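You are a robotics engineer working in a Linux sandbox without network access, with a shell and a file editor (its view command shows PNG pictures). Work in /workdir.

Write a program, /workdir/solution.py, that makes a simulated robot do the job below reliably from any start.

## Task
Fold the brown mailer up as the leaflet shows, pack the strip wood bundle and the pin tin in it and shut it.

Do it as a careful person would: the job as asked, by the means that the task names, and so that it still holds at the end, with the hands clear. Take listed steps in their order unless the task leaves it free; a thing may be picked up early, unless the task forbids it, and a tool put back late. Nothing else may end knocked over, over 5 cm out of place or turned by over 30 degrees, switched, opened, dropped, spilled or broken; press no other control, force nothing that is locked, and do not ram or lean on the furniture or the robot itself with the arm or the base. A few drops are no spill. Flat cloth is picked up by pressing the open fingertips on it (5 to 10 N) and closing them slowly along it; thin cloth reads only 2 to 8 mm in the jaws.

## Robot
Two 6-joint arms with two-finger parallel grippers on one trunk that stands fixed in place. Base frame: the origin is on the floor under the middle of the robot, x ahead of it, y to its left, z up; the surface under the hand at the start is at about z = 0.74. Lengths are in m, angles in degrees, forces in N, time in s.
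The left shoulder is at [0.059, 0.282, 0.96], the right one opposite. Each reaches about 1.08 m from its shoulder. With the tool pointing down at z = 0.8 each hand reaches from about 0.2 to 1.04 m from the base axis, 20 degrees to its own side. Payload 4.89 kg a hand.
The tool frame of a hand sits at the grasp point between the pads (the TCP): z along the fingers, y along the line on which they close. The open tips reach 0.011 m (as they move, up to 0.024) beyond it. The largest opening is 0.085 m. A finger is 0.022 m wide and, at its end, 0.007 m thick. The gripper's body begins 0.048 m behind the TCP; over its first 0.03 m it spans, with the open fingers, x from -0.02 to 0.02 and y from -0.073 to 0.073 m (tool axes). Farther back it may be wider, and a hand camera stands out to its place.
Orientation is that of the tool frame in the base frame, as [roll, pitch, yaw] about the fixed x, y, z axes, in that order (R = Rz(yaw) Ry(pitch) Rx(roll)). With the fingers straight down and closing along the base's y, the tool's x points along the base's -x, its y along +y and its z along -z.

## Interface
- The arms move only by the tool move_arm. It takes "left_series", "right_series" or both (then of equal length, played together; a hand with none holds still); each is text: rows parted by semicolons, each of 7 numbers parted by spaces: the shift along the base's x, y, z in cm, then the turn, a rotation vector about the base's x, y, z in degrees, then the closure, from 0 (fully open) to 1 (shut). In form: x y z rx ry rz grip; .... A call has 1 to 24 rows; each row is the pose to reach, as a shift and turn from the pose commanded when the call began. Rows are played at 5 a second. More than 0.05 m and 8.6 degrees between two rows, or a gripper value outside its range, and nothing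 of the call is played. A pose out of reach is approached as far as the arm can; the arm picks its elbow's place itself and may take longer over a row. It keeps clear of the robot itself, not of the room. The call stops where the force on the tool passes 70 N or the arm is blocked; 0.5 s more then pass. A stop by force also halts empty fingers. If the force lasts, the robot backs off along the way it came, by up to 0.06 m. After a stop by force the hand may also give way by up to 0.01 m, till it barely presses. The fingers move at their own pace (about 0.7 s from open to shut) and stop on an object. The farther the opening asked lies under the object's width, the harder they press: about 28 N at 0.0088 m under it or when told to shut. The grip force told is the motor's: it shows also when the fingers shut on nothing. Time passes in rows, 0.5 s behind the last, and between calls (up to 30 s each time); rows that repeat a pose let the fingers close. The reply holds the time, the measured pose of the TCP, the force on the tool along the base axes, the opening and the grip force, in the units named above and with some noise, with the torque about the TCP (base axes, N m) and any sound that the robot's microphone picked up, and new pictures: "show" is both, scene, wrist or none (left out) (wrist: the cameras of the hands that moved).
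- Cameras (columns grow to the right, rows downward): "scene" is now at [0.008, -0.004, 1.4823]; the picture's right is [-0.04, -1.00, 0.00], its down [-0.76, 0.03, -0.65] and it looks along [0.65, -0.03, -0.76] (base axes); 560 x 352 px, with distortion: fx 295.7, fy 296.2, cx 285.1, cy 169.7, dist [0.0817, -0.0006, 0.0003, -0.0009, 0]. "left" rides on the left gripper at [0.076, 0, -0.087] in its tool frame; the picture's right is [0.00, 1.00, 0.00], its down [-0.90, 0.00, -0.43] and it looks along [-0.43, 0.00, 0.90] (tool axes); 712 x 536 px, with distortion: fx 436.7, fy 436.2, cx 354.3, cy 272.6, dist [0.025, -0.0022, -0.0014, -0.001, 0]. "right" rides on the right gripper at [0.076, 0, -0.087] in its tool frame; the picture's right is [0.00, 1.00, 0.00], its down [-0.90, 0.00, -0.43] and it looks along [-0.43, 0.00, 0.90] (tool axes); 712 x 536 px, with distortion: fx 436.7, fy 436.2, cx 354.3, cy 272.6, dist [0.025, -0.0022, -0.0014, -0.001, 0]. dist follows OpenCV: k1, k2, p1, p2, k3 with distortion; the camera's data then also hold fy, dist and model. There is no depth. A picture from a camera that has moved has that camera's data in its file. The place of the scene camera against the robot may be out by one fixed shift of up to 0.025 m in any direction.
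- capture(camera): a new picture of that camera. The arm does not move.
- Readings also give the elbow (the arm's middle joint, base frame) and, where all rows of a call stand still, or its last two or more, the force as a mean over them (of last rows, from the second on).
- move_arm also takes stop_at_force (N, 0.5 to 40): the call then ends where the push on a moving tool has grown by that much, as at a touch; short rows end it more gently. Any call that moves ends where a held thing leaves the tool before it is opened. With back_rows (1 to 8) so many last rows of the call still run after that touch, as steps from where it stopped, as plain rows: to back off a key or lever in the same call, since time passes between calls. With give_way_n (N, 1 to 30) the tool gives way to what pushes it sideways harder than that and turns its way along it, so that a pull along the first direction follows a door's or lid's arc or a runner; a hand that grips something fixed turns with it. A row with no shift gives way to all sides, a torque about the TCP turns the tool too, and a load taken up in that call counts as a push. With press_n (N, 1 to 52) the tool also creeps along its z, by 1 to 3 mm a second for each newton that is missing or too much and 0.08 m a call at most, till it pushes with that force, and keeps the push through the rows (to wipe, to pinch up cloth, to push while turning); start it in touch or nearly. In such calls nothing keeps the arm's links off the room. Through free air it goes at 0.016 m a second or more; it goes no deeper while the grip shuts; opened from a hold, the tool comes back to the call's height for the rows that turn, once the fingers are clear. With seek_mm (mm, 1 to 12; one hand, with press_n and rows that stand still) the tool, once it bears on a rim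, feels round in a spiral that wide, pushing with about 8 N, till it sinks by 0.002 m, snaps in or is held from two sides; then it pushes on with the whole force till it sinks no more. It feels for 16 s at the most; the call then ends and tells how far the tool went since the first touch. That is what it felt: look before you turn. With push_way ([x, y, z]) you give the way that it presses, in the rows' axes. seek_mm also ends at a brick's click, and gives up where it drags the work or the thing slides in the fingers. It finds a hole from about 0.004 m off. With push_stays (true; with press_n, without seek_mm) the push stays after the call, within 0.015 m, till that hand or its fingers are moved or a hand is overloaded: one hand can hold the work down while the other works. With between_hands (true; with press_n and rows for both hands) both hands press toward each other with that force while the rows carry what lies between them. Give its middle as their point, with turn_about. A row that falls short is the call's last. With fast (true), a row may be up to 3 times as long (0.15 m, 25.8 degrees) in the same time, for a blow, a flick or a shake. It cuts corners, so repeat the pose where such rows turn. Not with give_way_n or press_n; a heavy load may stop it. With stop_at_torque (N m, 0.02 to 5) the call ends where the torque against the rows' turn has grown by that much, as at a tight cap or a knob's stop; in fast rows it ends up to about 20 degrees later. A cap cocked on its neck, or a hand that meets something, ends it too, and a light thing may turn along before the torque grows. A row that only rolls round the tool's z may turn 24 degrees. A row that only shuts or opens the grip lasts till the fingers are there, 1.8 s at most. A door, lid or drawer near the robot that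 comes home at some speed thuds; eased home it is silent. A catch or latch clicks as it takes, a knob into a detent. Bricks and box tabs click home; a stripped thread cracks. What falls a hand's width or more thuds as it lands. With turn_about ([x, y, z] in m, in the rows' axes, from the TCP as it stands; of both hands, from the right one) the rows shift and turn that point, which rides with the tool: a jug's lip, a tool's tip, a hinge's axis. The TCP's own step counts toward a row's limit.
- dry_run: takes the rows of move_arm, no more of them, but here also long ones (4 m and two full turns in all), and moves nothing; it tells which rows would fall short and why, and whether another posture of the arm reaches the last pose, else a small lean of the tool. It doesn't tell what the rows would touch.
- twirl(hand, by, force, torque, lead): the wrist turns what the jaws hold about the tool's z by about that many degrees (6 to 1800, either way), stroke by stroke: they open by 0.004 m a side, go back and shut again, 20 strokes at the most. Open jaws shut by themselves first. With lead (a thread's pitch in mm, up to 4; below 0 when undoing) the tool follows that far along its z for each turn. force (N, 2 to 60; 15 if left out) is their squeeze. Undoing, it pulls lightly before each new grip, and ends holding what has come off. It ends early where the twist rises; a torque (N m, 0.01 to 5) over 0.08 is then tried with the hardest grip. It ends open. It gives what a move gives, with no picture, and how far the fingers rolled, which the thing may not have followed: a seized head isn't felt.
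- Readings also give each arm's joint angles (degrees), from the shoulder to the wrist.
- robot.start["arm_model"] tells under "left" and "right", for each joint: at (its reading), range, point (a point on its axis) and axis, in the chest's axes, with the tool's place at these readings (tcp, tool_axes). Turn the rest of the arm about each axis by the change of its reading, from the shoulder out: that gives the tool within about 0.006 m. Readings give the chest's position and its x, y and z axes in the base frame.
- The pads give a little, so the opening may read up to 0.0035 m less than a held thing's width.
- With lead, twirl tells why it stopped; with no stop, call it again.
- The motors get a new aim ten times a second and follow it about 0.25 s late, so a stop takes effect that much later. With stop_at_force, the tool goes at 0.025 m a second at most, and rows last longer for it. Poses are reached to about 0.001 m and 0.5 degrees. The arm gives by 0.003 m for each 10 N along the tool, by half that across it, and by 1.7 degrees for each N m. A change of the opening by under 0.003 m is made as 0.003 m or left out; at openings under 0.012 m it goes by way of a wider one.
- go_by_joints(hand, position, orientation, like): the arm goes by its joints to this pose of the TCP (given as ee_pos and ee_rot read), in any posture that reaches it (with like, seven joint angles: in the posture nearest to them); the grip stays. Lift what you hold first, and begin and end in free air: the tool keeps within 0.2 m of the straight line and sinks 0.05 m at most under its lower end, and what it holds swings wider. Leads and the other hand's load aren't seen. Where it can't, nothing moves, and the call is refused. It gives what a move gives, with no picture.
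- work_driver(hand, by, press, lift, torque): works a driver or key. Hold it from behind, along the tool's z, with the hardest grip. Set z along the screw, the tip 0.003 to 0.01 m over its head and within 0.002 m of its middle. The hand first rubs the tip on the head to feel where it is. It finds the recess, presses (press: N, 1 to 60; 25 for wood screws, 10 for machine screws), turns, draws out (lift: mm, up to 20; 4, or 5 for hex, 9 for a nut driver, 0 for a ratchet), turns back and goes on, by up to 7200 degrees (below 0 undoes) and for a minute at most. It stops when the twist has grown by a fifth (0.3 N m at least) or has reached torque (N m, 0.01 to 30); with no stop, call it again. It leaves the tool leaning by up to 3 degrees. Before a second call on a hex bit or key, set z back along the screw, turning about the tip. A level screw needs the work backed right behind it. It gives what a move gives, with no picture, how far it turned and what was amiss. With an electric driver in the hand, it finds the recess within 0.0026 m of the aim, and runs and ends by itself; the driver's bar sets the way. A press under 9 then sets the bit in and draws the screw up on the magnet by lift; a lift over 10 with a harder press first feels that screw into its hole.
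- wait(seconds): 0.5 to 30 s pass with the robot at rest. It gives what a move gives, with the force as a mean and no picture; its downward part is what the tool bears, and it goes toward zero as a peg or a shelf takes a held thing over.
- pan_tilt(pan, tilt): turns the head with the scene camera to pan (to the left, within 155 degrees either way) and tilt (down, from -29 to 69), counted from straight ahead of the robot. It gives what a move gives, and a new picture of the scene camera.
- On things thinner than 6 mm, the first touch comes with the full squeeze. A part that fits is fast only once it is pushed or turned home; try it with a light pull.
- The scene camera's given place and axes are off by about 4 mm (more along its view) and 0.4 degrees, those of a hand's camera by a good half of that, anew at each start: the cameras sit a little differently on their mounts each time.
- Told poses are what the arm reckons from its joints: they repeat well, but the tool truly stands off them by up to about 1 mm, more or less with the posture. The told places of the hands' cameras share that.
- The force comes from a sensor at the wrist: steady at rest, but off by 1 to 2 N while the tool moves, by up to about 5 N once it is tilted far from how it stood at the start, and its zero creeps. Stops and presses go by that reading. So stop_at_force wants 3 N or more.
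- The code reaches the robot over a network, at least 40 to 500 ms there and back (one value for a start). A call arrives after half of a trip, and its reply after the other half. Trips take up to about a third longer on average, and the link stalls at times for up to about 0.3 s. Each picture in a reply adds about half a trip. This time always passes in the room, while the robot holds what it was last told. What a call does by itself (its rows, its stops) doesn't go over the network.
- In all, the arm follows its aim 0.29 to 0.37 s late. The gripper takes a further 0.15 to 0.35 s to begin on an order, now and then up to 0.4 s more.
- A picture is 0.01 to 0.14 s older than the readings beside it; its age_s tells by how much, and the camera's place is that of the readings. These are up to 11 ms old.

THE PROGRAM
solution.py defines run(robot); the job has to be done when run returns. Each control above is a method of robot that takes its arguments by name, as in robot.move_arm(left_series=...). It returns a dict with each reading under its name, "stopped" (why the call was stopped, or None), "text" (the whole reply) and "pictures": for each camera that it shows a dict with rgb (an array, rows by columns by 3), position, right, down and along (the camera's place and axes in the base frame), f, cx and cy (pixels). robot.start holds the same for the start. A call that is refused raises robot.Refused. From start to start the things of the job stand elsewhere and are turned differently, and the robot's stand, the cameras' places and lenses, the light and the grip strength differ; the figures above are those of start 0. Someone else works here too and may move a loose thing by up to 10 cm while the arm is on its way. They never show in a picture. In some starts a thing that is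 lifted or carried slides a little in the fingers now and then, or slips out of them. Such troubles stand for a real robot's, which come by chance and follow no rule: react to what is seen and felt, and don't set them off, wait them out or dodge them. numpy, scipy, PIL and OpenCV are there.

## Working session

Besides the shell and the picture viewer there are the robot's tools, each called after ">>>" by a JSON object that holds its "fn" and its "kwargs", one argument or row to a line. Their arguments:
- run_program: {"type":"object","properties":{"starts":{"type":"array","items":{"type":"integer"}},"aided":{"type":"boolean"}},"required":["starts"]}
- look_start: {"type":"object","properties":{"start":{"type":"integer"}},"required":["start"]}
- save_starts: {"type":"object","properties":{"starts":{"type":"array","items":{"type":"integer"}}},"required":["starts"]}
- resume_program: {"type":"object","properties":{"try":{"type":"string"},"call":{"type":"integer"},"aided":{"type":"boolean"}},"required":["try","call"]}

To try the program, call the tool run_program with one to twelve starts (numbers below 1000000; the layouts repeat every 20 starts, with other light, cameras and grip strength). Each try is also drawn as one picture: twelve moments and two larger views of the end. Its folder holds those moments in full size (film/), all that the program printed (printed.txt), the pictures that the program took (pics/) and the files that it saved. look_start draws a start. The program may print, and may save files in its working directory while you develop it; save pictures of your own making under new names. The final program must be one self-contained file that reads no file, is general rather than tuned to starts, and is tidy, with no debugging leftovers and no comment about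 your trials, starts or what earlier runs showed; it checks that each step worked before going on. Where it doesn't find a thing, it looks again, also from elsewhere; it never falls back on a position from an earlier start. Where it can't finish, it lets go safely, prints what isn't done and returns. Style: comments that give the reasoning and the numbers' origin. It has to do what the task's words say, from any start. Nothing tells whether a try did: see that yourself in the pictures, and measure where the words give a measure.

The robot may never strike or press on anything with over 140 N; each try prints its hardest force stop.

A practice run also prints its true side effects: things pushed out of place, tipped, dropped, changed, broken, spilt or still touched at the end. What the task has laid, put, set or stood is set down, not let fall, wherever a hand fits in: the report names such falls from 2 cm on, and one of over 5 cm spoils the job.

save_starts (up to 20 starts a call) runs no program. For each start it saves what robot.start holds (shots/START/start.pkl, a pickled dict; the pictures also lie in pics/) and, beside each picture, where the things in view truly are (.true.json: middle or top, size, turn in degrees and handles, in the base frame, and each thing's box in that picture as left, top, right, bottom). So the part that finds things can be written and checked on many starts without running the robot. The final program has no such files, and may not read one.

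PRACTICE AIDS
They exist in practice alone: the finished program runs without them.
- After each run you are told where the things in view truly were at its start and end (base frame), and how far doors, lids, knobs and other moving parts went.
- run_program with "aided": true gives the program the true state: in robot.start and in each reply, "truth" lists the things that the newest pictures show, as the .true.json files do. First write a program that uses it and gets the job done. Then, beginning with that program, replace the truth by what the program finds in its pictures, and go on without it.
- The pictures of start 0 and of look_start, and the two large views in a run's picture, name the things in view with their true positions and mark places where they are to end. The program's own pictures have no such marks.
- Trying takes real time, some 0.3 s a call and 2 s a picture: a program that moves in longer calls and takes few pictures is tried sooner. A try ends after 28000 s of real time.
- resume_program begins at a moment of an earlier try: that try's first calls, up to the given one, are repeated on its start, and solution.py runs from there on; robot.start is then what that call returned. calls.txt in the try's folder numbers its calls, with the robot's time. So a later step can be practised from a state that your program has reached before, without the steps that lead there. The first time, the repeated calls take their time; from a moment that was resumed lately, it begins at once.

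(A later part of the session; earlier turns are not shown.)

```bash
cd /workdir && cat dev/see.py dev/bench.py
```

```text
# ---------------------------------------------------------------- seeing
class Picture:
    """A picture freed of its lens's distortion, with maps from -1 (no) to 1 (yes) of what each pixel shows."""

    def __init__(self, camera, shot, error, shrink=1):
        self.camera, self.error = camera, error
        self.place, self.axes = 1000 * vec(*shot["position"]), vec(shot["right"], shot["down"], shot["along"])
        lens = vec((shot["f"], 0, shot["cx"]), (0, shot.get("fy", shot["f"]), shot["cy"]), (0, 0, 1))
        self.lens = lens / vec(shrink, shrink, 1)[:, None]
        raw = cv2.blur(np.asarray(shot["rgb"], np.float32), (shrink, shrink))
        size = raw.shape[1] // shrink, raw.shape[0] // shrink
        grid = cv2.initUndistortRectifyMap(lens, vec(*shot.get("dist", [0] * 5)), None, self.lens, size, cv2.CV_32F)
        rgb = cv2.remap(raw, *grid, cv2.INTER_LINEAR, borderMode=cv2.BORDER_REPLICATE)
        self.seen = np.zeros(rgb.shape[:2], np.uint8)
        self.seen[3:-3, 3:-3] = 1
        if camera in HANDS:
            self.seen[self.fill([(finger - CAMERA) @ CAMERA_AXES.T @ self.axes + self.place for finger in FINGERS]) > 0] = 0
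        coarse = cv2.blur(rgb, (9, 9))[::4, ::4]
        green = np.log(coarse + 100) @ (-0.7, 1, -0.3)
        table = np.log(np.median(coarse[green > np.percentile(green, 85)], axis=0) + 6)
        r, g, b = cv2.split(np.log(cv2.GaussianBlur(rgb, (0, 0), 0.6) + 6) - table)
        self.light = g
        self.maps = {name: np.clip(value, -1, 1) * self.seen for name, value in (
            ("card", np.minimum((r - b - 0.26) / 0.12, (r - g - 0.21) / 0.1)),
            ("stuff", (r - g - 0.16) / 0.1),
            ("blue", (b - (r + g) / 2 - 0.3) / 0.2),
            ("pale", np.minimum((0.24 - np.abs(r - b)) / 0.1, (g + 0.6) / 0.2)))}

    def project(self, points, error=None):
        error = self.error if error is None else error
        q = ((points - self.place) @ self.axes.T - error[:3]) @ cv2.Rodrigues(np.radians(error[3:]))[0] @ self.lens.T
        return q[..., :2] / np.maximum(q[..., 2:], 5)

    def ground(self, pixels, z):
        """Where the rays through these pixels meet the level z."""
        place = self.place + self.error[:3] @ self.axes
        rays = np.c_[pixels, np.ones(len(pixels))] @ np.linalg.inv(self.lens).T @ cv2.Rodrigues(np.radians(self.error[3:]))[0].T @ self.axes
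        return place + rays * (z - place[2]) / rays[:, 2:]

    def fill(self, solids):
        return paint(self.seen.shape, [self.project(solid) for solid in solids])

    def hide(self, solids):
        shown = 1 - cv2.dilate(self.fill(solids), np.ones((5, 5)))
        self.seen, self.maps = self.seen * shown, {name: image * shown for name, image in self.maps.items()}

    def score(self, clue, solids):
        return cv2.sumElems(cv2.bitwise_and(self.maps[clue], self.maps[clue], mask=self.fill(solids)))[0]

    def outline(self, shapes):
        """Points on the common outline of convex shapes, as weights of their corners, and the outward normals there."""
        mask, pixels = paint(self.seen.shape, shapes), np.concatenate(shapes)
        weights, normals, first = [np.zeros((0, len(pixels)))], [np.zeros((0, 2))], 0
        for shape in shapes:
            hull = first + cv2.convexHull(shape.astype(np.float32), returnPoints=False)[:, 0]
            first += len(shape)
            for a, b in zip(hull, np.roll(hull, -1)):
                along = pixels[b] - pixels[a]
                n = round(min(np.linalg.norm(along), 600) / 4 + 0.1)
                if n:
                    w = np.zeros((n, len(pixels)))
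                    w[:, b] = (np.arange(n) + 0.5) / n
                    w[:, a] = 1 - w[:, b]
                    weights.append(w)
                    normals.append(np.tile(unit((along[1], -along[0])), (n, 1)))
        weights, normals = np.concatenate(weights), np.concatenate(normals)
        if not len(weights):
            return weights, normals
        across = (weights @ pixels)[:, None] + normals[:, None] * vec(-4, 2, 4)[:, None]
        keep = (sample(mask, across)[:, 1:].max(1) == 0) & (sample(self.seen, across).min(1) > 0)
        return weights[keep], normals[keep]

    def border(self, clue, points, normals, most):
        """How far along the normals the clue ends, and how plainly (0 to 1)."""
        steps = np.arange(-most - 3, most + 3.1, 0.5)
        lines = points[:, None] + normals[:, None] * steps[:, None]
        sideways = normals[:, None, ::-1] * (1, -1)
        profile = np.mean([sample(self.maps[clue], lines + k * sideways) for k in (-1.3, 0, 1.3)], axis=0)
        windows = np.lib.stride_tricks.sliding_window_view(profile, 13, axis=1)
        inner, outer = windows[..., :4].mean(2), windows[..., 9:].mean(2)
        drop = windows[..., :6].mean(2) - windows[..., 7:].mean(2) - 0.5 * (steps[6:-6] / most) ** 2
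        each, best = np.arange(len(points)), drop.argmax(1)
        inner, outer = inner[each, best], outer[each, best]
        share = (windows[each, best, 4:9].mean(1) - outer) / np.maximum(inner - outer, 0.5)
        miss = steps[6 + best] + 2.5 * (share - 0.5)
        bright = sample(self.light, points[:, None] + normals[:, None] * (miss[:, None] + (-1.5, 1.5))[..., None]) @ (1, -1)
        return miss - np.clip(0.8 * (bright - 0.3), -0.8, 0.8), np.clip(np.minimum(inner, -outer) * 2, 0, 1)


def paint(size, shapes):
    mask = np.zeros(size, np.uint8)
    for shape in shapes:
        cv2.fillConvexPoly(mask, cv2.convexHull(np.round(16 * np.clip(shape, -3000, 3000)).astype(np.int32)), 1, shift=4)
    return mask


def sample(image, pixels):
    return cv2.remap(image, np.ascontiguousarray(pixels, np.float32), None, cv2.INTER_LINEAR)


def fit(pictures, clue, shapes, start, spread):
    """The figures near `start` (give or take `spread`) with which shapes(figures) match the clue's outline in the pictures,
    and the share of the outline that is then found in its place."""
    x = start = np.asarray(start, float)
    for most in (12, 8, 5, 3, 3):
        now = shapes(x)
        nudged = [shapes(x + 0.05 * nudge) for nudge in np.eye(len(x))]
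        slopes, misses, plain = [], [], []
        for k, picture in enumerate(pictures):
            pixels = np.concatenate(now[k])
            weights, normals = picture.outline(now[k])
            if len(weights):
                miss, sure = picture.border(clue, weights @ pixels, normals, most)
                slopes.append(np.column_stack([np.sum(weights @ (np.concatenate(n[k]) - pixels) * normals, axis=1) / 0.05 for n in nudged]))
                misses.append(miss)
                plain.append(sure)
        if not slopes:
            return x, 0.0
        slopes, misses, plain = map(np.concatenate, (slopes, misses, plain))
        change, hold = np.zeros(len(x)), np.asarray(spread, float) ** -2
        for _ in range(4):
            trust = plain / (1 + ((misses - slopes @ change) / (0.3 * most)) ** 2) / 4
            change = np.linalg.solve(slopes.T * trust @ slopes + np.diag(hold), slopes.T @ (trust * misses) + hold * (start - x))
        x = x + change
    return x, float(np.mean((plain > 0.5) & (np.abs(misses - slopes @ change) < 2)))


def plan_view(picture, image, z):
    """An image in the picture's pixels as it falls on the level z, on the cells of BENCH."""
    return sample(image, picture.project(np.dstack([BENCH, np.full(BENCH.shape[:2], z)])))


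def locate(picture, box, angles, swivel=180):
    """The mailer's frame to about a cell, wherever it lies: its outline at each turn is slid over the plan view."""
    view, found = plan_view(picture, picture.maps["card"], box.o[2]), []
    r = 400 // CELL
    view = np.pad(view, r)
    for yaw in box.yaw + np.arange(-swivel, swivel, 4):
        shapes = [(picture.ground(picture.project(slab), box.o[2]) - box.o)[:, :2] / CELL + r for slab in slabs(Frame(box.o, yaw), angles)]
        mask = paint((2 * r + 1, 2 * r + 1), shapes)
        _, best, _, cell = cv2.minMaxLoc(cv2.matchTemplate(view, 2 * mask.astype(np.float32) - cv2.dilate(mask, np.ones((9, 9))), cv2.TM_CCORR))
        found.append((best, yaw, cell))
    _, yaw, (i, j) = max(found)
    return Frame((*BENCH[j, i], box.o[2]), (yaw + 180) % 360 - 180)


CAMERA = vec(76, 0, -87)
CAMERA_AXES = vec((0, 1, 0), (-0.902, 0, -0.431), (-0.431, 0, 0.902))
FINGERS = [vec(*[(x * w, s * y, z) for x in (-1, 1) for w, ys, z in ((12, (39, 52), 14), (18, (39, 80), -45)) for y in ys]) for s in (-1, 1)]
MOUTH = vec((86, 48, 60), (-86, 48, 60), (-86, -48, 60), (86, -48, 60))
TABLE = 740
CELL = 5
BENCH = np.dstack(np.meshgrid(np.arange(200, 1000, CELL), np.arange(-700, 700, CELL))).astype(float)


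class Eyes:
    def __init__(self, robot):
        self.robot = robot
        self.errors = {camera: np.zeros(6) for camera in ("scene", *HANDS)}

    def capture(self, camera, shrink=1):
        return Picture(camera, self.robot.capture(camera=camera)["pictures"][camera], self.errors[camera], shrink)

    def calibrate(self, pictures, box, angles):
        cameras = list(self.errors)

        def shapes(x):
            solids = slabs(Frame((x[0], x[1], box.o[2]), x[2]), angles)
            errors = dict(zip(cameras, x[3:].reshape(-1, 6)))
            return [[picture.project(solid, errors[picture.camera]) for solid in solids] for picture in pictures]

        spread = [30, 30, 5] + [15] * 3 + [0.5] * 3 + ([2.5] * 3 + [0.3] * 3) * 2
        x, match = fit(pictures, "card", shapes, np.r_[box.o[:2], box.yaw, np.zeros(18)], spread)
        for camera, error in zip(cameras, x[3:].reshape(-1, 6)):
            self.errors[camera][:] = error
        return Frame((x[0], x[1], box.o[2]), x[2]), match


def refine(pictures, box, angles, bent):
    def shapes(x):
        solids = slabs(Frame((x[0], x[1], box.o[2]), x[2]), dict(zip(HINGES, x[3:])))
        return [[picture.project(solid) for solid in solids] for picture in pictures]

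    x, match = fit(pictures, "card", shapes, [*box.o[:2], box.yaw] + [angles[name] for name in HINGES], [10, 10, 3] + [8 if name in bent else 0.7 for name in HINGES])
    return Frame((x[0], x[1], box.o[2]), x[2]), dict(zip(HINGES, x[3:])), match


def swing(pictures, box, guesses, names):
    """Each named crease is tried over its whole swing, from each guess: the angles that cover most card and least else."""
    def worth(angles):
        solids = slabs(box, angles)
        return sum(picture.score("card", solids) for picture in pictures) - 3 * sum(abs(angles[name] - guesses[0][name]) for name in names)

    results = []
    for angles in guesses:
        for steps in (np.arange(-120, 121, 10), np.arange(-8, 9, 4)):
            for name in names:
                angles = max(({**angles, name: angles[name] + step} for step in steps if -90 <= angles[name] + step <= 125), key=worth)
        results.append(angles)
    return max(results, key=worth)


class Thing:
    def __init__(self, name, clue, mark, outline, height, grip):
        self.name, self.clue, self.mark, self.solid, self.grip = name, clue, mark, prism(outline, height), grip
        self.length, self.width, self.height = np.ptp(self.solid, axis=0)
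        self.frame, self.lifted = None, False

    def inside(self, pictures, box):
        """Where in the box frame the thing's mark is, if two pictures show it below the rim; else None."""
        rays = []
        for picture in pictures:
            mask = picture.fill([box.out(MOUTH)]) * (picture.maps[self.mark] > 0)
            mask = cv2.morphologyEx(cv2.morphologyEx(mask, cv2.MORPH_CLOSE, np.ones((3, 3))), cv2.MORPH_OPEN, np.ones((7, 7)))
            if mask.sum() < 200:
                return None
            middle = np.argwhere(mask).mean(0)[None, ::-1]
            rays.append([box.into(picture.ground(middle, box.o[2] + z)[0]) for z in range(10, 100)])
        first, second = np.array(rays)
        place = ((first + second) / 2)[np.linalg.norm(first - second, axis=1).argmin()]
        return place if place[2] < 55 else None

    def find(self, picture, mailer):
        """Where on the bench the picture shows the thing, or None."""
        if self.clue == "stuff":
            picture.hide(mailer)
        level = TABLE + self.height / 2
        clue, light = (plan_view(picture, image, level) for image in (picture.maps[self.clue], np.clip(picture.light, -1.2, 0.3)))
        card = plan_view(picture, picture.maps["card"], level)
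        found = []
        for yaw in range(0, 180 if self.length > self.width else 1, 6):
            def patch(scale, wider=0):
                return cv2.dilate(paint((41, 41), [(self.solid * scale @ rot(Z, yaw).T)[:, :2] / CELL + 20]), np.ones((2 * wider + 1,) * 2)).astype(np.float32)
            inside, around, label = patch(0.9), patch(1, 4) - patch(1, 2), patch((0.35, 0.7, 1))
            contrast = inside / inside.sum() - around / around.sum()
            score = cv2.filter2D(clue, -1, contrast)
            if self.clue == "stuff":
                score += np.minimum(cv2.filter2D(light, -1, contrast), 0) - 0.5 * np.maximum(cv2.filter2D(card, -1, label / label.sum()), 0)
            _, best, _, cell = cv2.minMaxLoc(score)
            found.append((best, yaw, cell))
        best, yaw, (i, j) = max(found)
        return self.refine([picture], Frame((*BENCH[j, i], TABLE), yaw)) if best > 1.25 else None

    def refine(self, pictures, frame):
        def placed_at(x):
            return Frame((x[0], x[1], frame.o[2]), x[2])

        x, match = fit(pictures, self.clue, lambda x: [[picture.project(placed_at(x).out(self.solid))] for picture in pictures], (*frame.o[:2], frame.yaw), (20, 20, 10))
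        return placed_at(x) if match > 0.5 else None


# ---------------------------------------------------------------- getting about and looking
BASE = Frame((0, 0, 0), 0)
SQUARE = -90
SIDE_VIEW = (290, -60, 400), (0, 40), 16
FRONT_VIEW = (150, -130, 420), (150, 100), 0
HAND = vec(*[(x, s * y, z) for s in (-1, 1) for xs, y, z in (((-15, 15), 50, 25), ((-60, 100), 75, -70), ((-60, 100), 60, -260)) for x in xs])


class Moved(Mishap):
    """A thing isn't where it was last seen."""


class Bench:
    def __init__(self, robot):
        self.robot, self.arms, self.eyes = robot, Arms(robot), Eyes(robot)
        self.box = None
        self.angles = dict.fromkeys(HINGES, 0.0)
        self.expected, self.locked = {}, set()
        self.pictures, self.holder = {}, None
        self.bundle = Thing("strip wood bundle", "stuff", "pale", [(65, 18), (-65, 18), (-65, -18), (65, -18)], 17, 6)
        self.tin = Thing("pin tin", "blue", "blue", [(25 * cos(a), 25 * sin(a)) for a in range(0, 360, 30)], 18, 2.5)

    def headroom(self):
        """A height at which the finger ends pass over the mailer, as it was seen or as the step leaves it."""
        solids = slabs(self.box, self.angles) + slabs(self.box, {**self.angles, **self.expected})
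        return max(np.concatenate(solids)[:, 2].max(), TABLE + 62) + 35

    def rise(self, h):
        A = self.arms
        return [A.shifted(h, max(self.headroom() - A.point(h)[2], 0) * Z)]

    def travel(self, h, *path):
        """Over everything on the bench to a place above the first waypoint, then along the waypoints."""
        p, R, opening = path[0]
        above = vec(p[0], p[1], max(p[2], self.headroom() + 20)), R, opening
        self.arms.go(h, self.rise(h) + [above, *path], free=True)

    def park(self, *hands, view=SIDE_VIEW):
        """The hands wait high beside the mailer, open, their cameras on it."""
        (u, v, z), toward, tilt = view
        desk, paths = Frame(self.box.o, SQUARE), {}
        for h in hands:
            s = side_of(h)
            back = unit((s * (u - toward[0]), v - toward[1], 0))
            goal = desk.pose(vec(s * u, v, z), tool(back, back, tilt), 85, CAMERA)
            if np.linalg.norm(goal[0] - self.arms.aim[h][0]) > 5:
                paths[h] = self.rise(h) + [goal]
        if paths:
            self.arms.move(paths, free=True)

    def both_views(self, view=SIDE_VIEW):
        self.park(*HANDS, view=view)
        self.pictures = {h: self.eyes.capture(h) for h in HANDS}
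        return list(self.pictures.values())

    def head_views(self):
        yield self.eyes.capture("scene")
        for pan, tilt in ((25, 50), (-25, 50), (0, 62), (0, 50)):
            self.robot.pan_tilt(pan=pan, tilt=tilt)
            yield self.eyes.capture("scene")

    def survey(self):
        """Finds the blank from the head, then fits it and all three cameras' errors to five pictures."""
        for head in self.head_views():
            head.error[:] = 0
            self.box = rough = locate(head, Frame((600, 0, TABLE), SQUARE), self.angles)
            if refine([head], rough, self.angles, [])[2] < 0.4:
                continue
            pictures = self.both_views(FRONT_VIEW) + self.both_views()
            head = self.eyes.capture("scene")
            self.box = locate(pictures[-1], rough, self.angles, 60)
            head.error[:3] = head.axes @ (self.box.o - locate(head, self.box, self.angles, 12).o)
            self.box, match = self.eyes.calibrate(pictures + [head], self.box, self.angles)
            if match > 0.8:
                return
        raise Mishap("the flat mailer wasn't found")

    def look(self):
        """Measures where the mailer stands and how far each crease is folded."""
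        worked = [name for name in self.expected if name not in self.locked]
        guesses = [{**self.angles, **self.expected}, self.angles]
        bent = [name for name in HINGES if name in worked or abs(self.angles[name]) > 5 and name not in self.locked]
        for attempt, view in enumerate((SIDE_VIEW, SIDE_VIEW, FRONT_VIEW, SIDE_VIEW)):
            pictures = self.both_views(view)
            box, angles, match = refine(pictures, self.box, swing(pictures, self.box, guesses, bent if attempt else worked), bent)
            if match > 0.8 and view is SIDE_VIEW:
                self.box, self.angles, self.expected = box, {**angles, **dict.fromkeys(self.locked, 90.0)}, {}
                return
            fits = [refine(pictures, locate(picture, locate(picture, self.box, guess, 48), guess, 12), guess, bent) for picture in pictures for guess in guesses]
            box, _, match = max([(box, angles, match)] + fits, key=lambda found: found[2])
            if match > 0.5:
                self.box = box
        raise Mishap("the mailer isn't in a shape that is known")

    def watch(self, h):
        """The waiting hand's camera hasn't moved since the last look: where card and table have changed places, the mailer has."""
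        before, now = self.pictures[h], self.eyes.capture(h)
        p, R = self.arms.pose(other(h))
        now.hide([p + HAND @ R.T])
        near = cv2.dilate(now.fill(slabs(self.box, self.angles)), np.ones((61, 61)))
        changed = near * sum((a.maps["card"] > 0.5) & (b.maps["stuff"] < -0.5) for a, b in ((before, now), (now, before)))
        if cv2.erode(changed.astype(np.uint8), np.ones((3, 3))).sum() > 150:
            raise Moved("the mailer was moved")

    def correct(self, shift):
        """The mailer was felt this far from where it was seen: later looks allow for that."""
        for picture in self.pictures.values():
            picture.error[:3] += picture.axes @ shift

    def search(self, thing):
        def views():
            yield self.eyes.capture("scene")
            yield from self.both_views(FRONT_VIEW)
            yield from self.head_views()

        for picture in views():
            thing.frame = thing.find(picture, slabs(self.box, self.angles))
            if thing.frame:
                return
        raise Mishap("the %s wasn't found" % thing.name)
```

```bash
cd /workdir && cat dev/pack.py dev/main.py dev/dbg.py dev/mk.sh dev/final.sh dev/lg.sh dev/tl.sh; ls runs | tail -20
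```

```text
# ---------------------------------------------------------------- packing
class Packer(Folder):
    def hand_for(self, thing):
        return HANDS[int(thing.frame.o[1] < self.box.o[1])]

    def packed(self, thing):
        """Where the last look showed the thing in the box, or None."""
        return thing.inside(self.pictures.values(), self.box) if thing.lifted else None

    def take(self, h, thing, camera):
        A = self.arms

        def at(z, opening):
            along = thing.frame.R[:, 0] * np.sign(np.dot(thing.frame.R[:, 0], camera)) if thing.length > thing.width else camera
            return BASE.pose(thing.frame.o + z * Z, tool(along), opening, (0, 0, reach(thing.width)))

        for _ in range(3):
            self.travel(h, at(75, 85))
            before, found = thing.frame, thing.find(self.eyes.capture(h, 3), slabs(self.box, self.angles))
            if found is None:
                raise Moved("the %s was moved" % thing.name)
            thing.frame = found
            if np.linalg.norm(found.o - before.o) < 20:
                break
        wide = min(thing.width + 32, 85)
        A.go(h, [at(50, wide), at(26, wide)], free=True)
        if A.go(h, [at(thing.grip, wide)], step=5, stop_at_force=6):
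            raise Moved("the fingers landed on something")
        A.go(h, [at(thing.grip, thing.width - 10)] * 2)
        if abs(A.gap(h) - thing.width + 1) > 4:
            raise Moved("the %s isn't in the fingers" % thing.name)

    def carry(self, h, thing, places, camera, floor):
        """Carries the thing's underside along the places and sets it down on the level `floor`."""
        A = self.arms
        at = (0, 0, reach(thing.width) + thing.grip)
        path = [BASE.pose(p, tool(camera) if i and camera is not None else A.aim[h][1], A.opening[h], at) for i, p in enumerate(places)]
        A.carrying = True
        A.go(h, path, step=35)
        A.touch(h, -Z, A.point(h, at)[2] - floor + 1.5, 10)
        if A.gap(h) < thing.width - 4.5:
            raise Mishap("the %s slipped" % thing.name)
        A.carrying = False
        A.go(h, [A.here(h, thing.width + 5)] * 2)

    def set_aside(self, thing):
        self.search(thing)
        h = self.hand_for(thing)
        s, desk = side_of(h), Frame(self.station().o, SQUARE)
        goal = desk.out((s * (300 + thing.length / 2), np.clip(desk.into(thing.frame.o)[1], 0, 120), 0))
        self.take(h, thing, unit(desk.R @ vec(s, -1, 0)))
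        self.carry(h, thing, [thing.frame.o + 12 * Z, goal + 12 * Z], None, TABLE)
        self.park(h)
        self.search(thing)

    def pack(self, thing, v, floor):
        self.search(thing)
        h, B = self.hand_for(thing), self.box
        camera = B.R @ (side_of(h) * U if thing.length > thing.width else -V)
        self.take(h, thing, camera)
        self.watch(other(h))
        thing.lifted = True
        beside = vec(side_of(h) * (120 + thing.length / 2), -28, 0)
        way = [B.into(thing.frame.o) + 14 * Z, beside + 14 * Z, beside + 88 * Z, beside + 88 * Z, 88 * Z, 88 * Z, 40 * Z, vec(0, v, 26)]
        self.carry(h, thing, B.out(way), camera, TABLE + floor)

    def push_back(self, h):
        A, B = self.arms, self.box

        def at(v, z):
            return B.pose(vec(0, v, z), tool(-V, V, 12), 40)

        self.travel(h, at(-30, 100))
        self.watch(other(h))
        A.go(h, [at(-30, 55), at(-36, 30)], free=True)
        A.go(h, [at(-36, 9)], step=5, stop_at_force=5)
        A.go(h, [at(1, 9), at(1, 9), at(-12, 9)], step=6)


# ---------------------------------------------------------------- the job
class Job(Packer):
    def station(self):
        x, y, _ = self.box.o
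        return Frame((np.clip(x, 480 if self.angles["back"] > 62 else 0, 610), np.clip(y, -120, 120), TABLE), SQUARE)

    def far_hand(self): return "left" if self.box.yaw < SQUARE else "right"
    def near_hand(self): return "right" if self.box.o[1] < 0 else "left"

    def is_locked(self, h):
        if min(self.angles[h + " outer"] - 84, self.angles[h + " top"] + self.angles[h + " inner"] - 160) > 0:
            self.locked.update(side_parts(h))
        return h + " outer" in self.locked

    def is_clear(self, thing):
        return all(map(self.is_locked, HANDS)) or all(
            np.linalg.norm(thing.frame.o - frame.o) - thing.length / 2 > 280 for frame in (self.box, self.station()))

    def is_square(self):
        return (self.angles["front"] < 62 or self.angles["flap"] > 20
                or abs(self.box.yaw - SQUARE) < 6 and np.linalg.norm(self.box.o - self.station().o) < 15)

    def has_room(self):
        place = self.packed(self.bundle)
        return place is not None and place[1] > 22

    def hold_for_roll(self, h):
        if self.is_locked(h):
            self.hold_inside(h, 35)
        else:
            self.hold_ears(h)

    def together(self, h, hold, work):
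        hold(other(h))
        work(h)
        self.park(h)

    def steps(self):
        """(what, is it done, do it), in the leaflet's order."""
        def past(least, *names):
            return lambda: min(self.angles[name] for name in names) > least

        def held(hand, hold, work):
            return lambda: self.together(hand() if callable(hand) else hand, hold, work)

        def ears(h):
            return "fold the %s ears in" % h, past(60, h + " front ear", h + " back ear"), held(h, self.hold_inside, self.ears)

        def lift(h):
            return "lift the %s side wall" % h, past(20, h + " outer"), held(h, self.hold_inside, self.lift_side)

        def roll(h):
            return "lock the %s side wall" % h, lambda: self.is_locked(h), held(h, self.hold_for_roll, self.roll_side)

        def wing(h):
            return "fold the %s wing" % h, past(60, h + " wing"), held(h, lambda o: self.hold_inside(o, 35), self.wing)

        def pack(thing, v, floor):
            return "pack the " + thing.name, lambda: self.packed(thing) is not None, lambda: self.pack(thing, v, floor)

        return [("fold the front wall up", past(62, "front"), held(self.far_hand, self.hold_for_front, self.front_wall)),
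                ("lift the back wall", past(30, "back"), held(self.near_hand, self.hold_for_back, self.lift_back)),
                ("fold the back wall up", past(66, "back"), held(self.near_hand, self.hold_for_back, self.back_wall)),
                *[step(h) for step in (ears, lift, roll, wing) for h in HANDS],
                pack(self.bundle, -1.5, 14),
                ("push the bundle to the back wall", self.has_room, lambda: self.push_back(self.near_hand())),
                pack(self.tin, -17, 2 * HALF),
                ("fold the tuck flap", past(42, "flap"), held(self.near_hand, self.hold_side, self.flap)),
                ("raise the lid", past(-12, "lid"), held(self.near_hand, self.hold_front, self.raise_lid)),
                ("lead the wings inside", past(30, "lid"), lambda: self.wings_in(self.near_hand())),
                ("shut the lid", past(78, "lid"), held(self.near_hand, self.hold_side, self.tuck))]

    def make_room(self):
        for thing in (self.bundle, self.tin):
            self.achieve("set the %s aside" % thing.name, lambda: self.is_clear(thing), lambda: self.set_aside(thing))
        self.achieve("set the mailer square", self.is_square, lambda: self.square(other(self.far_hand()), self.station()))

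    def let_go(self):
        """After a mishap: sets down what is carried, opens what is pinched and draws the hands back, the holding one last."""
        A = self.arms
        carrying, A.carrying = A.carrying, False
        for h in sorted(HANDS, key=lambda h: h == self.holder):
            try:
                if A.gap(h) > A.opening[h] + 1.5:
                    if carrying:
                        A.touch(h, -Z, A.point(h)[2] - TABLE, 4)
                    A.go(h, [A.here(h, min(A.gap(h) + 12, 85))] * 2)
                if A.point(h)[2] < self.headroom():
                    A.go(h, [backed(A.here(h), 50)], step=10)
                self.park(h)
            except Mishap as why:
                print("The %s hand couldn't draw back: %s" % (h, why))

    def achieve(self, what, done, do, prepare=lambda: None):
        for _ in range(4):
            if done():
                return
            prepare()
            try:
                do()
                self.look()
            except (Mishap, self.robot.Refused) as why:
                print("Trying to %s: %s" % (what, why))
                self.let_go()
                self.look()
        if not done():
            raise Mishap("four tries weren't enough to " + what)


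def run(robot):
    job = Job(robot)
    steps = job.steps()
    try:
        job.survey()
        job.search(job.bundle)
        job.search(job.tin)
        while steps:
            job.achieve(*steps[0], job.make_room)
            steps.pop(0)
        print("The mailer is folded, packed and shut.")
    except (Mishap, robot.Refused) as why:
        if job.box:
            job.let_go()
        print("Stopped: %s. Not done: %s." % (why, ", ".join(step[0] for step in steps)))


# ================================================================ DEV ONLY
import json, sys, time
def log(*a):
    with open("log.txt", "a") as f: print(*a, file=f)
def both(*a):
    print(*a); log(*a)
def truth(r):
    t = r.get("truth", [])
    t = t.get("things", []) if isinstance(t, dict) else t
    return {x["name"].replace("brown mailer ", "").replace(" wall", "").replace("lid wing", "wing").replace("tuck ", ""): x for x in t}
def brief(n): return "".join(w[0] for w in n.split()).upper() if n not in ("lid", "flap") else n
JOB = [None]
_play = Arms.play
def play(A, plans, free, options):
    stopped = _play(A, plans, free, options)
    for h in plans:
        d = A.pose(h)[0] - plans[h][-1][0]
        if free and not stopped and np.linalg.norm(d) > 2: log("   resync", h, d.round(1))
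    f = sys._getframe(1)
    while f.f_code.co_name in ("move", "go", "touch", "press", "travel"): f = f.f_back
    B = JOB[0].box or BASE
    T = truth(A.last)
    for h in plans:
        log("%5.0f %s:%d%s" % (A.last["time_s"], f.f_code.co_name, f.f_lineno, " T" if "stop_at_force" in options else " P" if "press_n" in options else ""), h[0],
            "%.1f %.1f %.1f" % tuple(B.into(A.point(h))), "F %.0f %.0f %.0f" % tuple(A.force(h) @ B.R), "g%.1f" % A.gap(h), "|" if stopped else "",
            " ".join("%s=%.0f" % (brief(n), t["now"]) for n, t in sorted(T.items()) if "now" in t and abs(t["now"]) > 0.6))
    if stopped and "as was asked" not in stopped: (log if "left the tool" in stopped and not A.carrying else both)("  STOP", f.f_code.co_name, stopped[:85])
    for l in A.last["text"].split("\n"):
        k = l.split(":")[0]
        if not k.startswith(("left", "right", "time_s", "chest", "head", "stopped", "pictures", "truth", "stops so")) and l.strip(): log("  TXT", l[:140])
        elif "short" in l: both("  TXT", l[:150])
    return stopped
Arms.play = play
def state(B, a):
    f = lambda *ns: "/".join("%.0f" % (a[n] + 1e-9) if n in a else "?" for n in ns).replace("-0", "0")
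    return "%.0f,%.0f,%.0f W%s E%s L%s R%s G%s LF%s" % (*B.o[:2], B.yaw, f("front", "back"), f("left front ear", "left back ear", "right front ear", "right back ear"),
        f("left outer", "left top", "left inner"), f("right outer", "right top", "right inner"), f("left wing", "right wing"), f("lid", "flap"))
KNOWN = {}
NPIC = [0]
_capture = Eyes.capture
def capture(E, camera, shrink=1):
    r = E.robot.capture(camera=camera); KNOWN.update(truth(r)); NPIC[0] += 1
    log("      pic", NPIC[0], camera, sys._getframe(1).f_code.co_name)
    return Picture(camera, r["pictures"][camera], E.errors[camera], shrink)
Eyes.capture = capture
_refine, MATCH = refine, []
def refine(*a):
    r = _refine(*a); MATCH.append(r[2]); return r
def save(J):
    fr = lambda F: F and [*F.o, F.yaw]
    with open("states.json", "a") as f:
        print(json.dumps(dict(t=J.arms.last["time_s"], pic=NPIC[0], box=fr(J.box), angles=J.angles, locked=list(J.locked), errors={c: list(e) for c, e in J.eyes.errors.items()},
            things=[(fr(t.frame), bool(t.lifted)) for t in (J.bundle, J.tin)])), file=f)
def wrap(name):
    inner = getattr(Job, name)
    def outer(J, *a):
        KNOWN.clear(); del MATCH[:]; t = time.process_time()
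        try: inner(J, *a)
        finally:
            if name == "search":
                th = a[0]; T = KNOWN.get(th.name)
                log("     ", th.name[:9], th.frame and "%s %.0f" % (J.box.into(th.frame.o)[:2].round(), th.frame.yaw - J.box.yaw), "err %s" % (th.frame.o - 1000 * vec(*T["centre"]))[:2].round() if T and th.frame else "")
            else:
                (both if VERBOSE or len(MATCH) > 1 else log)("%4.0f %s" % (J.arms.last["time_s"], "%.2f" % MATCH[-1] if MATCH else ""), state(J.box, J.angles), "(%d fits, %.0fs)" % (len(MATCH), time.process_time() - t) if len(MATCH) > 1 else "")
                if J.bundle.lifted and J.angles["lid"] < 0: log("     inside", *[p if p is None else p.round() for p in map(J.packed, (J.bundle, J.tin))])
                m = KNOWN.get("brown mailer")
                if m: log("     true", state(Frame(1000 * vec(*m["centre"]), m["yaw"]), {n: t["now"] for n, t in KNOWN.items() if "now" in t}),
                          *["%s %s" % (n[:3], J.box.into(1000 * vec(*KNOWN[n]["centre"])).round()) for n in (J.bundle.name, J.tin.name) if n in KNOWN])
            save(J)
    setattr(Job, name, outer)
for _n in ("look", "survey", "search"): wrap(_n)
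_init = Job.__init__
def init(J, robot): _init(J, robot); JOB[0] = J
Job.__init__ = init
_achieve = Job.achieve
def achieve(J, what, done, do, *a):
    def do2():
        log("=====", what)
        if what == UNTIL: raise SystemExit("until " + what)
        do()
    _achieve(J, what, done, do2, *a)
Job.achieve = achieve
_print = print
def print(*a, **k):
    _print(*a, **k)
    if "file" not in k and a and str(a[0]).startswith(("Trying", "Stopped", "The ")): log(*a)
def restore(J):
    S = min(RESUME, key=lambda s: abs(s['t'] - J.robot.start['time_s'])); fr = lambda f: f and Frame(f[:3], f[3])
    J.box, J.angles, J.locked = fr(S["box"]), S["angles"], set(S["locked"])
    for c, e in S["errors"].items(): J.eyes.errors[c][:] = e
    for t, (f, p) in zip((J.bundle, J.tin), S["things"]): t.frame, t.lifted = fr(f), p
    J.look()
_survey = Job.survey
Job.survey = lambda J: restore(J) if J.robot.start["time_s"] > 1 else _survey(J)
_correct = Job.correct
Job.correct = lambda J, s: (log("   correct", (s / 0.6).round(1)), _correct(J, s))
# sh dev/mk.sh [RUN TIME]...   env: UNTIL="step name" VERBOSE=0/1 EXTRA=file
cd /workdir; cat dev/core.py dev/model.py dev/see.py dev/bench.py dev/job.py dev/pack.py dev/main.py dev/dbg.py > solution.py
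python3 - "$@" >> solution.py <<'P'
import sys, json, os, glob
print("UNTIL, VERBOSE = %r, %s" % (os.environ.get("UNTIL"), os.environ.get("VERBOSE", 0)))
print("RESUME = []")
for name, t in zip(sys.argv[1::2], sys.argv[2::2]):
    run = glob.glob("runs/%s*" % name)[0]
    S = [s for s in map(json.loads, open(run + "/states.json")) if s["t"] <= float(t) + 0.6][-1]
    print("RESUME.append(%r)" % S)
    calls = [l.split() for l in open(run + "/calls.txt")]
    c = [c for c in calls if c[0].isdigit() and abs(float(c[1]) - S["t"]) < 0.11]
    print(run, "resume at call", c, file=sys.stderr)
P
[ -n "$EXTRA" ] && cat $EXTRA >> solution.py
python3 -m py_compile solution.py
cd /workdir; cat dev/core.py dev/model.py dev/see.py dev/bench.py dev/job.py dev/pack.py dev/main.py > solution.py; python3 -m py_compile solution.py
# sh dev/lg.sh RUN : summary of a run's log
for d in /workdir/runs/$1*; do echo "## $d"; grep -E "^=====|^ *[0-9]+ [01]\.[0-9]+ |Trying|Stopped|^The|STOP.*(limit|reach|blocked)|correct|${2:-XXXX}" $d/log.txt | awk '/^=====/{printf "%-22s", substr($0,7,22); next} {print}' | cut -c1-150; done
# sh dev/tl.sh RUN [from-pattern] : log without noise
awk "/${2:-.}/{n=1} n" /workdir/runs/$1*/log.txt | grep -v "^ *pic \| park:" | sed -E 's/ (LBE|LFE|RBE|RFE|LO|RO|LT|RT|LI|RI)=-?[0-9]+//g; s/ W[0-9?]+\/[0-9?]+ E[^ ]* L[^ ]* R[^ ]*//' | cut -c1-120
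042_start18
043_start14
043_start18
044_start14
045_start18
046_start7
047_start18
048_start14
048_start20
048_start21
048_start22
049_start20
050_start20
051_start20
052_start20
053_start20
054_start23
054_start24
054_start25
054_start26
```

```bash
cd /workdir && sh dev/lg.sh 054_start25 "true" | tail -45; echo; sh dev/lg.sh 054_start26 "true" | tail -45
```

```text
     true 610,-64,-90 W?/? E-40/-38/-40/-38 L?/0/0 R?/0/0 G0/1 LF-35/0 str [-365.  122.    9.] pin [315.  56.   9.]
fold the left ears in  217 0.94 612,-64,-90 W81/80 E83/88/-40/-38 L0/0/0 R0/0/0 G0/0 LF-35/0 
     true 611,-64,-90 W?/? E82/87/-40/-38 L?/0/0 R?/0/0 G0/1 LF-35/0 str [-365.  122.    9.] pin [315.  55.   9.]
fold the right ears in 259 0.94 612,-65,-90 W80/69 E83/88/84/86 L0/0/0 R0/0/0 G0/1 LF-34/0 
     true 611,-64,-90 W?/? E82/87/87/83 L0/0/0 R0/0/0 G0/1 LF?/? str [-365.  122.    9.] pin [314.  55.   9.]
lift the left side wal   correct [-0.   0.2 -0. ]
 303 0.93 612,-65,-90 W80/68 E82/87/84/86 L41/1/-1 R0/0/0 G0/1 LF-34/0 
     true 611,-65,-90 W?/? E82/87/87/83 L40/1/1 R0/0/0 G0/1 LF?/? str [-365.  121.    9.] pin [315.  55.   9.]
lift the right side wa   correct [-0.   0.1  0. ]
 347 0.94 613,-65,-90 W80/68 E81/87/83/87 L41/1/-1 R39/1/2 G0/1 LF-34/0 
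     true 612,-65,-90 W?/? E82/87/87/83 L40/1/1 R40/1/1 G0/1 LF?/? str [-365.  121.    9.] pin [315.  54.   9.]
lock the left side wal 406 0.95 615,-68,-89 W90/88 E88/90/81/86 L88/90/90 R30/1/2 G0/1 LF-35/1 
     true 615,-68,-90 W?/? E90/?/87/83 L90/90/90 R?/1/1 G0/1 LF-35/0 str [-367.  121.    9.] pin [312.  50.   9.]
lock the right side wa 465 0.95 617,-63,-89 W90/90 E90/90/82/81 L90/90/90 R90/91/92 G0/1 LF-35/1 
     true 616,-63,-89 W?/? E90/89/?/? L90/90/90 R90/70/109 G0/1 LF-35/0 str [-361.  124.    9.] pin [317.  44.   9.]
fold the left wing     497 0.93 618,-63,-89 W90/90 E90/90/90/90 L90/90/90 R90/90/90 G63/1 LF-42/1 
     true 617,-63,-90 W?/? E90/89/90/? L90/90/90 R90/70/108 G84/1 LF?/0 str [-362.  118.    9.] pin [317.  46.   9.]
fold the right wing    529 0.95 623,-61,-86 W90/90 E90/90/90/90 L90/90/90 R90/90/90 G66/84 LF-42/1 
     true 622,-61,-86 W?/? E90/?/90/? L90/90/90 R90/70/108 G82/82 LF-41/0 str [-353.  135.    9.] pin [321.  22.   9.]
pack the strip wood bu 552 0.93 623,-61,-86 W90/90 E90/90/90/90 L90/90/90 R90/90/90 G80/82 LF-42/2 
     true 622,-61,-86 W?/? E?/89/90/? L90/90/90 R90/70/108 G82/82 LF-41/0 str [-0. -1. 12.] pin [320.  22.   9.]
push the bundle to the 567 0.94 625,-61,-86 W90/90 E90/90/90/90 L90/90/90 R90/90/90 G81/82 LF-42/2 
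     true 624,-61,-86 W?/? E?/89/90/? L90/90/90 R90/70/108 G82/82 LF-41/0 str [ 0. 30. 12.] pin [320.  20.   9.]
pack the pin tin       591 0.96 625,-61,-86 W90/90 E90/90/90/90 L90/90/90 R90/90/90 G81/82 LF-42/2 
     true 624,-61,-86 W91/? E?/89/90/90 L90/90/90 R90/70/108 G82/82 LF-41/0 str [ 0. 30. 12.] pin [ -0. -19.  12.]
fold the tuck flap     623 0.97 626,-61,-86 W90/90 E90/90/90/90 L90/90/90 R90/90/90 G83/83 LF-29/64 
     true 625,-61,-86 W?/? E?/89/90/? L90/94/85 R90/70/105 G84/82 LF-29/64 str [ 0. 30. 12.] pin [ -1. -19.  12.]
raise the lid         Trying to raise the lid: the mailer was moved
 646 0.83 626,-61,-86 W90/90 E90/90/90/90 L90/90/90 R90/90/90 G84/82 LF-29/64 
     true 625,-61,-86 W?/? E89/89/87/? L90/94/85 R51/53/64 G84/82 LF-29/64 str [-11.  31.  12.] pin [  1. -19.  12.]
raise the lid          672 0.83 626,-60,-86 W90/90 E90/90/90/90 L90/90/90 R90/90/90 G85/83 LF2/64 
     true 625,-61,-86 W?/? E89/90/87/? L90/94/85 R51/55/65 G84/82 LF0/64 str [-10.  31.  12.] pin [  1. -19.  12.]
lead the wings inside   STOP wings_in stopped in row 9 (right hand): the force on the tool passed its limit at 79 N (the re
Trying to lead the wings inside: stopped in row 9 (right hand): the force on the tool passed its limit at 79 N (the readings are from after the stop);
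  STOP let_go out of reach
The right hand couldn't draw back: out of reach
 703 0.82 602,-62,-93 W90/90 E90/90/90/90 L90/90/90 R90/90/90 G87/86 LF7/65 
     true 601,-62,-93 W?/? E?/?/87/87 L90/94/85 R52/40/79 G84/82 LF5/64 str [-10.  28.  12.] pin [  2. -16.  12.]
lead the wings inside   STOP wings_in stopped in row 9 (right hand): the force on the tool passed its limit at 82 N (the re
Trying to lead the wings inside: stopped in row 9 (right hand): the force on the tool passed its limit at 82 N (the readings are from after the stop);
  STOP let_go out of reach
The right hand couldn't draw back: out of reach
 750 0.79 575,-61,-101 W90/90 E90/90/90/90 L90/90/90 R90/90/90 G87/86 LF7/65 (20 fits, 9s)
     true 574,-61,-101 W?/? E90/?/87/87 L90/94/85 R54/38/80 G83/82 LF5/64 str [-11.  31.  12.] pin [  1. -13.  12.]
Stopped: the mailer isn't in a shape that is known. Not done: lead the wings inside, shut the lid.

     true 481,10,-90 W?/? E-39/0/-40/0 L0/0/0 R0/0/0 G1/0 LF?/? str [-366.   49.    9.] pin [361.  79.   9.]
fold the back wall up  178 0.91 483,11,-90 W88/82 E-39/-40/-39/-39 L0/0/0 R0/0/0 G0/0 LF-35/0 
     true 481,11,-90 W?/? E-39/-38/-40/-38 L?/0/0 R?/0/0 G1/0 LF-35/0 str [-366.   49.    9.] pin [361.  79.   9.]
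fold the left ears in  219 0.91 483,11,-90 W81/80 E83/85/-39/-39 L0/0/0 R0/0/0 G1/0 LF-34/0 
     true 482,11,-90 W?/? E82/86/-40/-38 L?/0/0 R?/0/0 G1/0 LF-35/0 str [-366.   49.    9.] pin [361.  78.   9.]
fold the right ears in 261 0.89 483,11,-90 W78/69 E83/86/83/85 L0/0/0 R0/0/0 G1/0 LF-34/0 
     true 482,11,-90 W?/? E82/86/84/84 L0/0/0 R0/0/0 G1/0 LF?/? str [-366.   49.    9.] pin [361.  78.   9.]
lift the left side wal   correct [-0.  0. -0.]
 306 0.89 484,11,-90 W78/69 E82/86/83/86 L40/1/0 R0/0/0 G1/0 LF-34/0 
     true 483,11,-90 W?/? E82/86/84/84 L40/1/1 R0/0/0 G1/0 LF?/? str [-366.   48.    9.] pin [361.  78.   9.]
lift the right side wa   correct [ 0.  -0.1 -0. ]
 349 0.88 484,10,-90 W78/69 E81/85/82/87 L40/1/0 R41/1/1 G1/0 LF-34/0 
     true 483,11,-90 W?/? E82/86/84/84 L40/1/1 R40/1/1 G1/0 LF?/? str [-366.   47.    9.] pin [361.  77.   9.]
lock the left side wal 417 0.84 487,6,-90 W89/90 E83/83/80/87 L112/91/90 R32/1/1 G1/0 LF-34/0 
     true 486,6,-90 W?/? E90/?/84/84 L90/95/86 R?/1/1 G1/0 LF-35/0 str [-371.   44.    9.] pin [356.  76.   9.]
lock the right side wa 478 0.83 488,8,-89 W90/90 E90/90/89/90 L90/90/90 R89/90/90 G1/0 LF-35/1 
     true 487,8,-90 W?/? E89/?/90/? L90/94/86 R90/70/109 G1/0 LF-35/0 str [-369.   48.    9.] pin [359.  70.   9.]
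fold the left wing     508 0.92 488,8,-90 W90/90 E90/90/90/90 L90/90/90 R90/90/90 G84/0 LF-42/1 
     true 488,8,-90 W?/? E89/89/90/? L90/94/86 R90/70/109 G85/0 LF?/0 str [-369.   44.    9.] pin [358.  72.   9.]
fold the right wing    540 0.92 491,9,-87 W90/90 E90/90/90/90 L90/90/90 R90/90/90 G82/86 LF-42/1 
     true 490,9,-88 W?/? E89/?/90/? L90/94/86 R90/70/108 G83/85 LF-41/0 str [-366.   56.    9.] pin [361.  55.   9.]
pack the strip wood bu 564 0.92 491,9,-87 W90/90 E90/90/90/90 L90/90/90 R90/90/90 G82/85 LF-42/1 
     true 490,9,-88 W?/? E89/?/90/? L90/94/86 R90/70/108 G83/85 LF-41/0 str [-0. -1. 12.] pin [362.  54.   9.]
push the bundle to the 579 0.93 493,9,-87 W90/90 E90/90/90/90 L90/90/90 R90/90/90 G81/85 LF-42/2 
     true 492,9,-88 W?/? E89/?/90/? L90/94/86 R90/70/108 G83/85 LF-41/0 str [-1. 30. 12.] pin [361.  53.   9.]
pack the pin tin       606 0.93 493,9,-87 W90/90 E90/90/90/90 L90/90/90 R90/90/90 G81/85 LF-41/2 
     true 492,9,-88 W?/? E89/?/90/90 L90/94/86 R90/70/108 G83/85 LF-41/0 str [-1. 30. 12.] pin [ -1. -17.  12.]
fold the tuck flap     637 0.96 494,9,-87 W90/90 E90/90/90/90 L90/90/90 R90/90/90 G83/86 LF-27/122 
     true 492,9,-88 W?/? E89/?/90/? L90/94/86 R90/70/107 G83/85 LF-29/64 str [-1. 31. 12.] pin [ -1. -18.  12.]
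raise the lid          663 0.91 493,9,-88 W90/90 E90/90/90/90 L90/90/90 R90/90/90 G82/87 LF1/131 
     true 492,9,-88 W91/? E90/?/90/? L90/94/86 R90/70/106 G83/85 LF0/64 str [-1. 31. 12.] pin [ -1. -17.  12.]
lead the wings inside  687 0.92 496,8,-88 W90/90 E90/90/90/90 L90/90/90 R90/90/90 G86/85 LF39/62 (6 fits, 4s)
     true 495,8,-88 W91/91 E?/?/89/? L90/93/86 R82/58/68 G87/109 LF38/64 str [-12.  31.  12.] pin [ -2. -17.  12.]
shut the lid          Trying to shut the lid: the mailer was moved
 710 0.95 496,8,-88 W90/90 E90/90/90/90 L90/90/90 R90/90/90 G84/83 LF27/62 
     true 495,8,-88 W91/? E90/?/89/? L90/93/86 R77/70/46 G85/98 LF26/64 str [-12.  31.  12.] pin [ -2. -17.  12.]
shut the lid           749 0.91 492,10,-85 W90/90 E90/90/90/90 L90/90/90 R90/90/90 G82/81 LF42/71 
     true 491,10,-85 W91/? E90/?/89/? L90/93/86 R76/72/43 G88/138 LF42/73 str [-12.  30.  12.] pin [ -1. -18.  12.]
shut the lid          Trying to shut the lid: the mailer was moved
 769 0.93 492,10,-85 W90/90 E90/90/90/90 L90/90/90 R90/90/90 G80/79 LF30/70 
     true 491,10,-85 W91/? E?/?/88/? L90/93/86 R72/72/42 G85/124 LF30/73 str [-12.  30.  12.] pin [ -1. -17.  12.]
shut the lid          Trying to shut the lid: the mailer was moved
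 784 0.95 492,10,-85 W90/90 E90/90/90/90 L90/90/90 R90/90/90 G78/77 LF26/70 
     true 491,10,-85 W91/? E?/?/88/? L90/93/86 R70/75/37 G85/118 LF26/73 str [-12.  30.  12.] pin [ -2. -17.  12.]
Stopped: four tries weren't enough to shut the lid. Not done: shut the lid.
```

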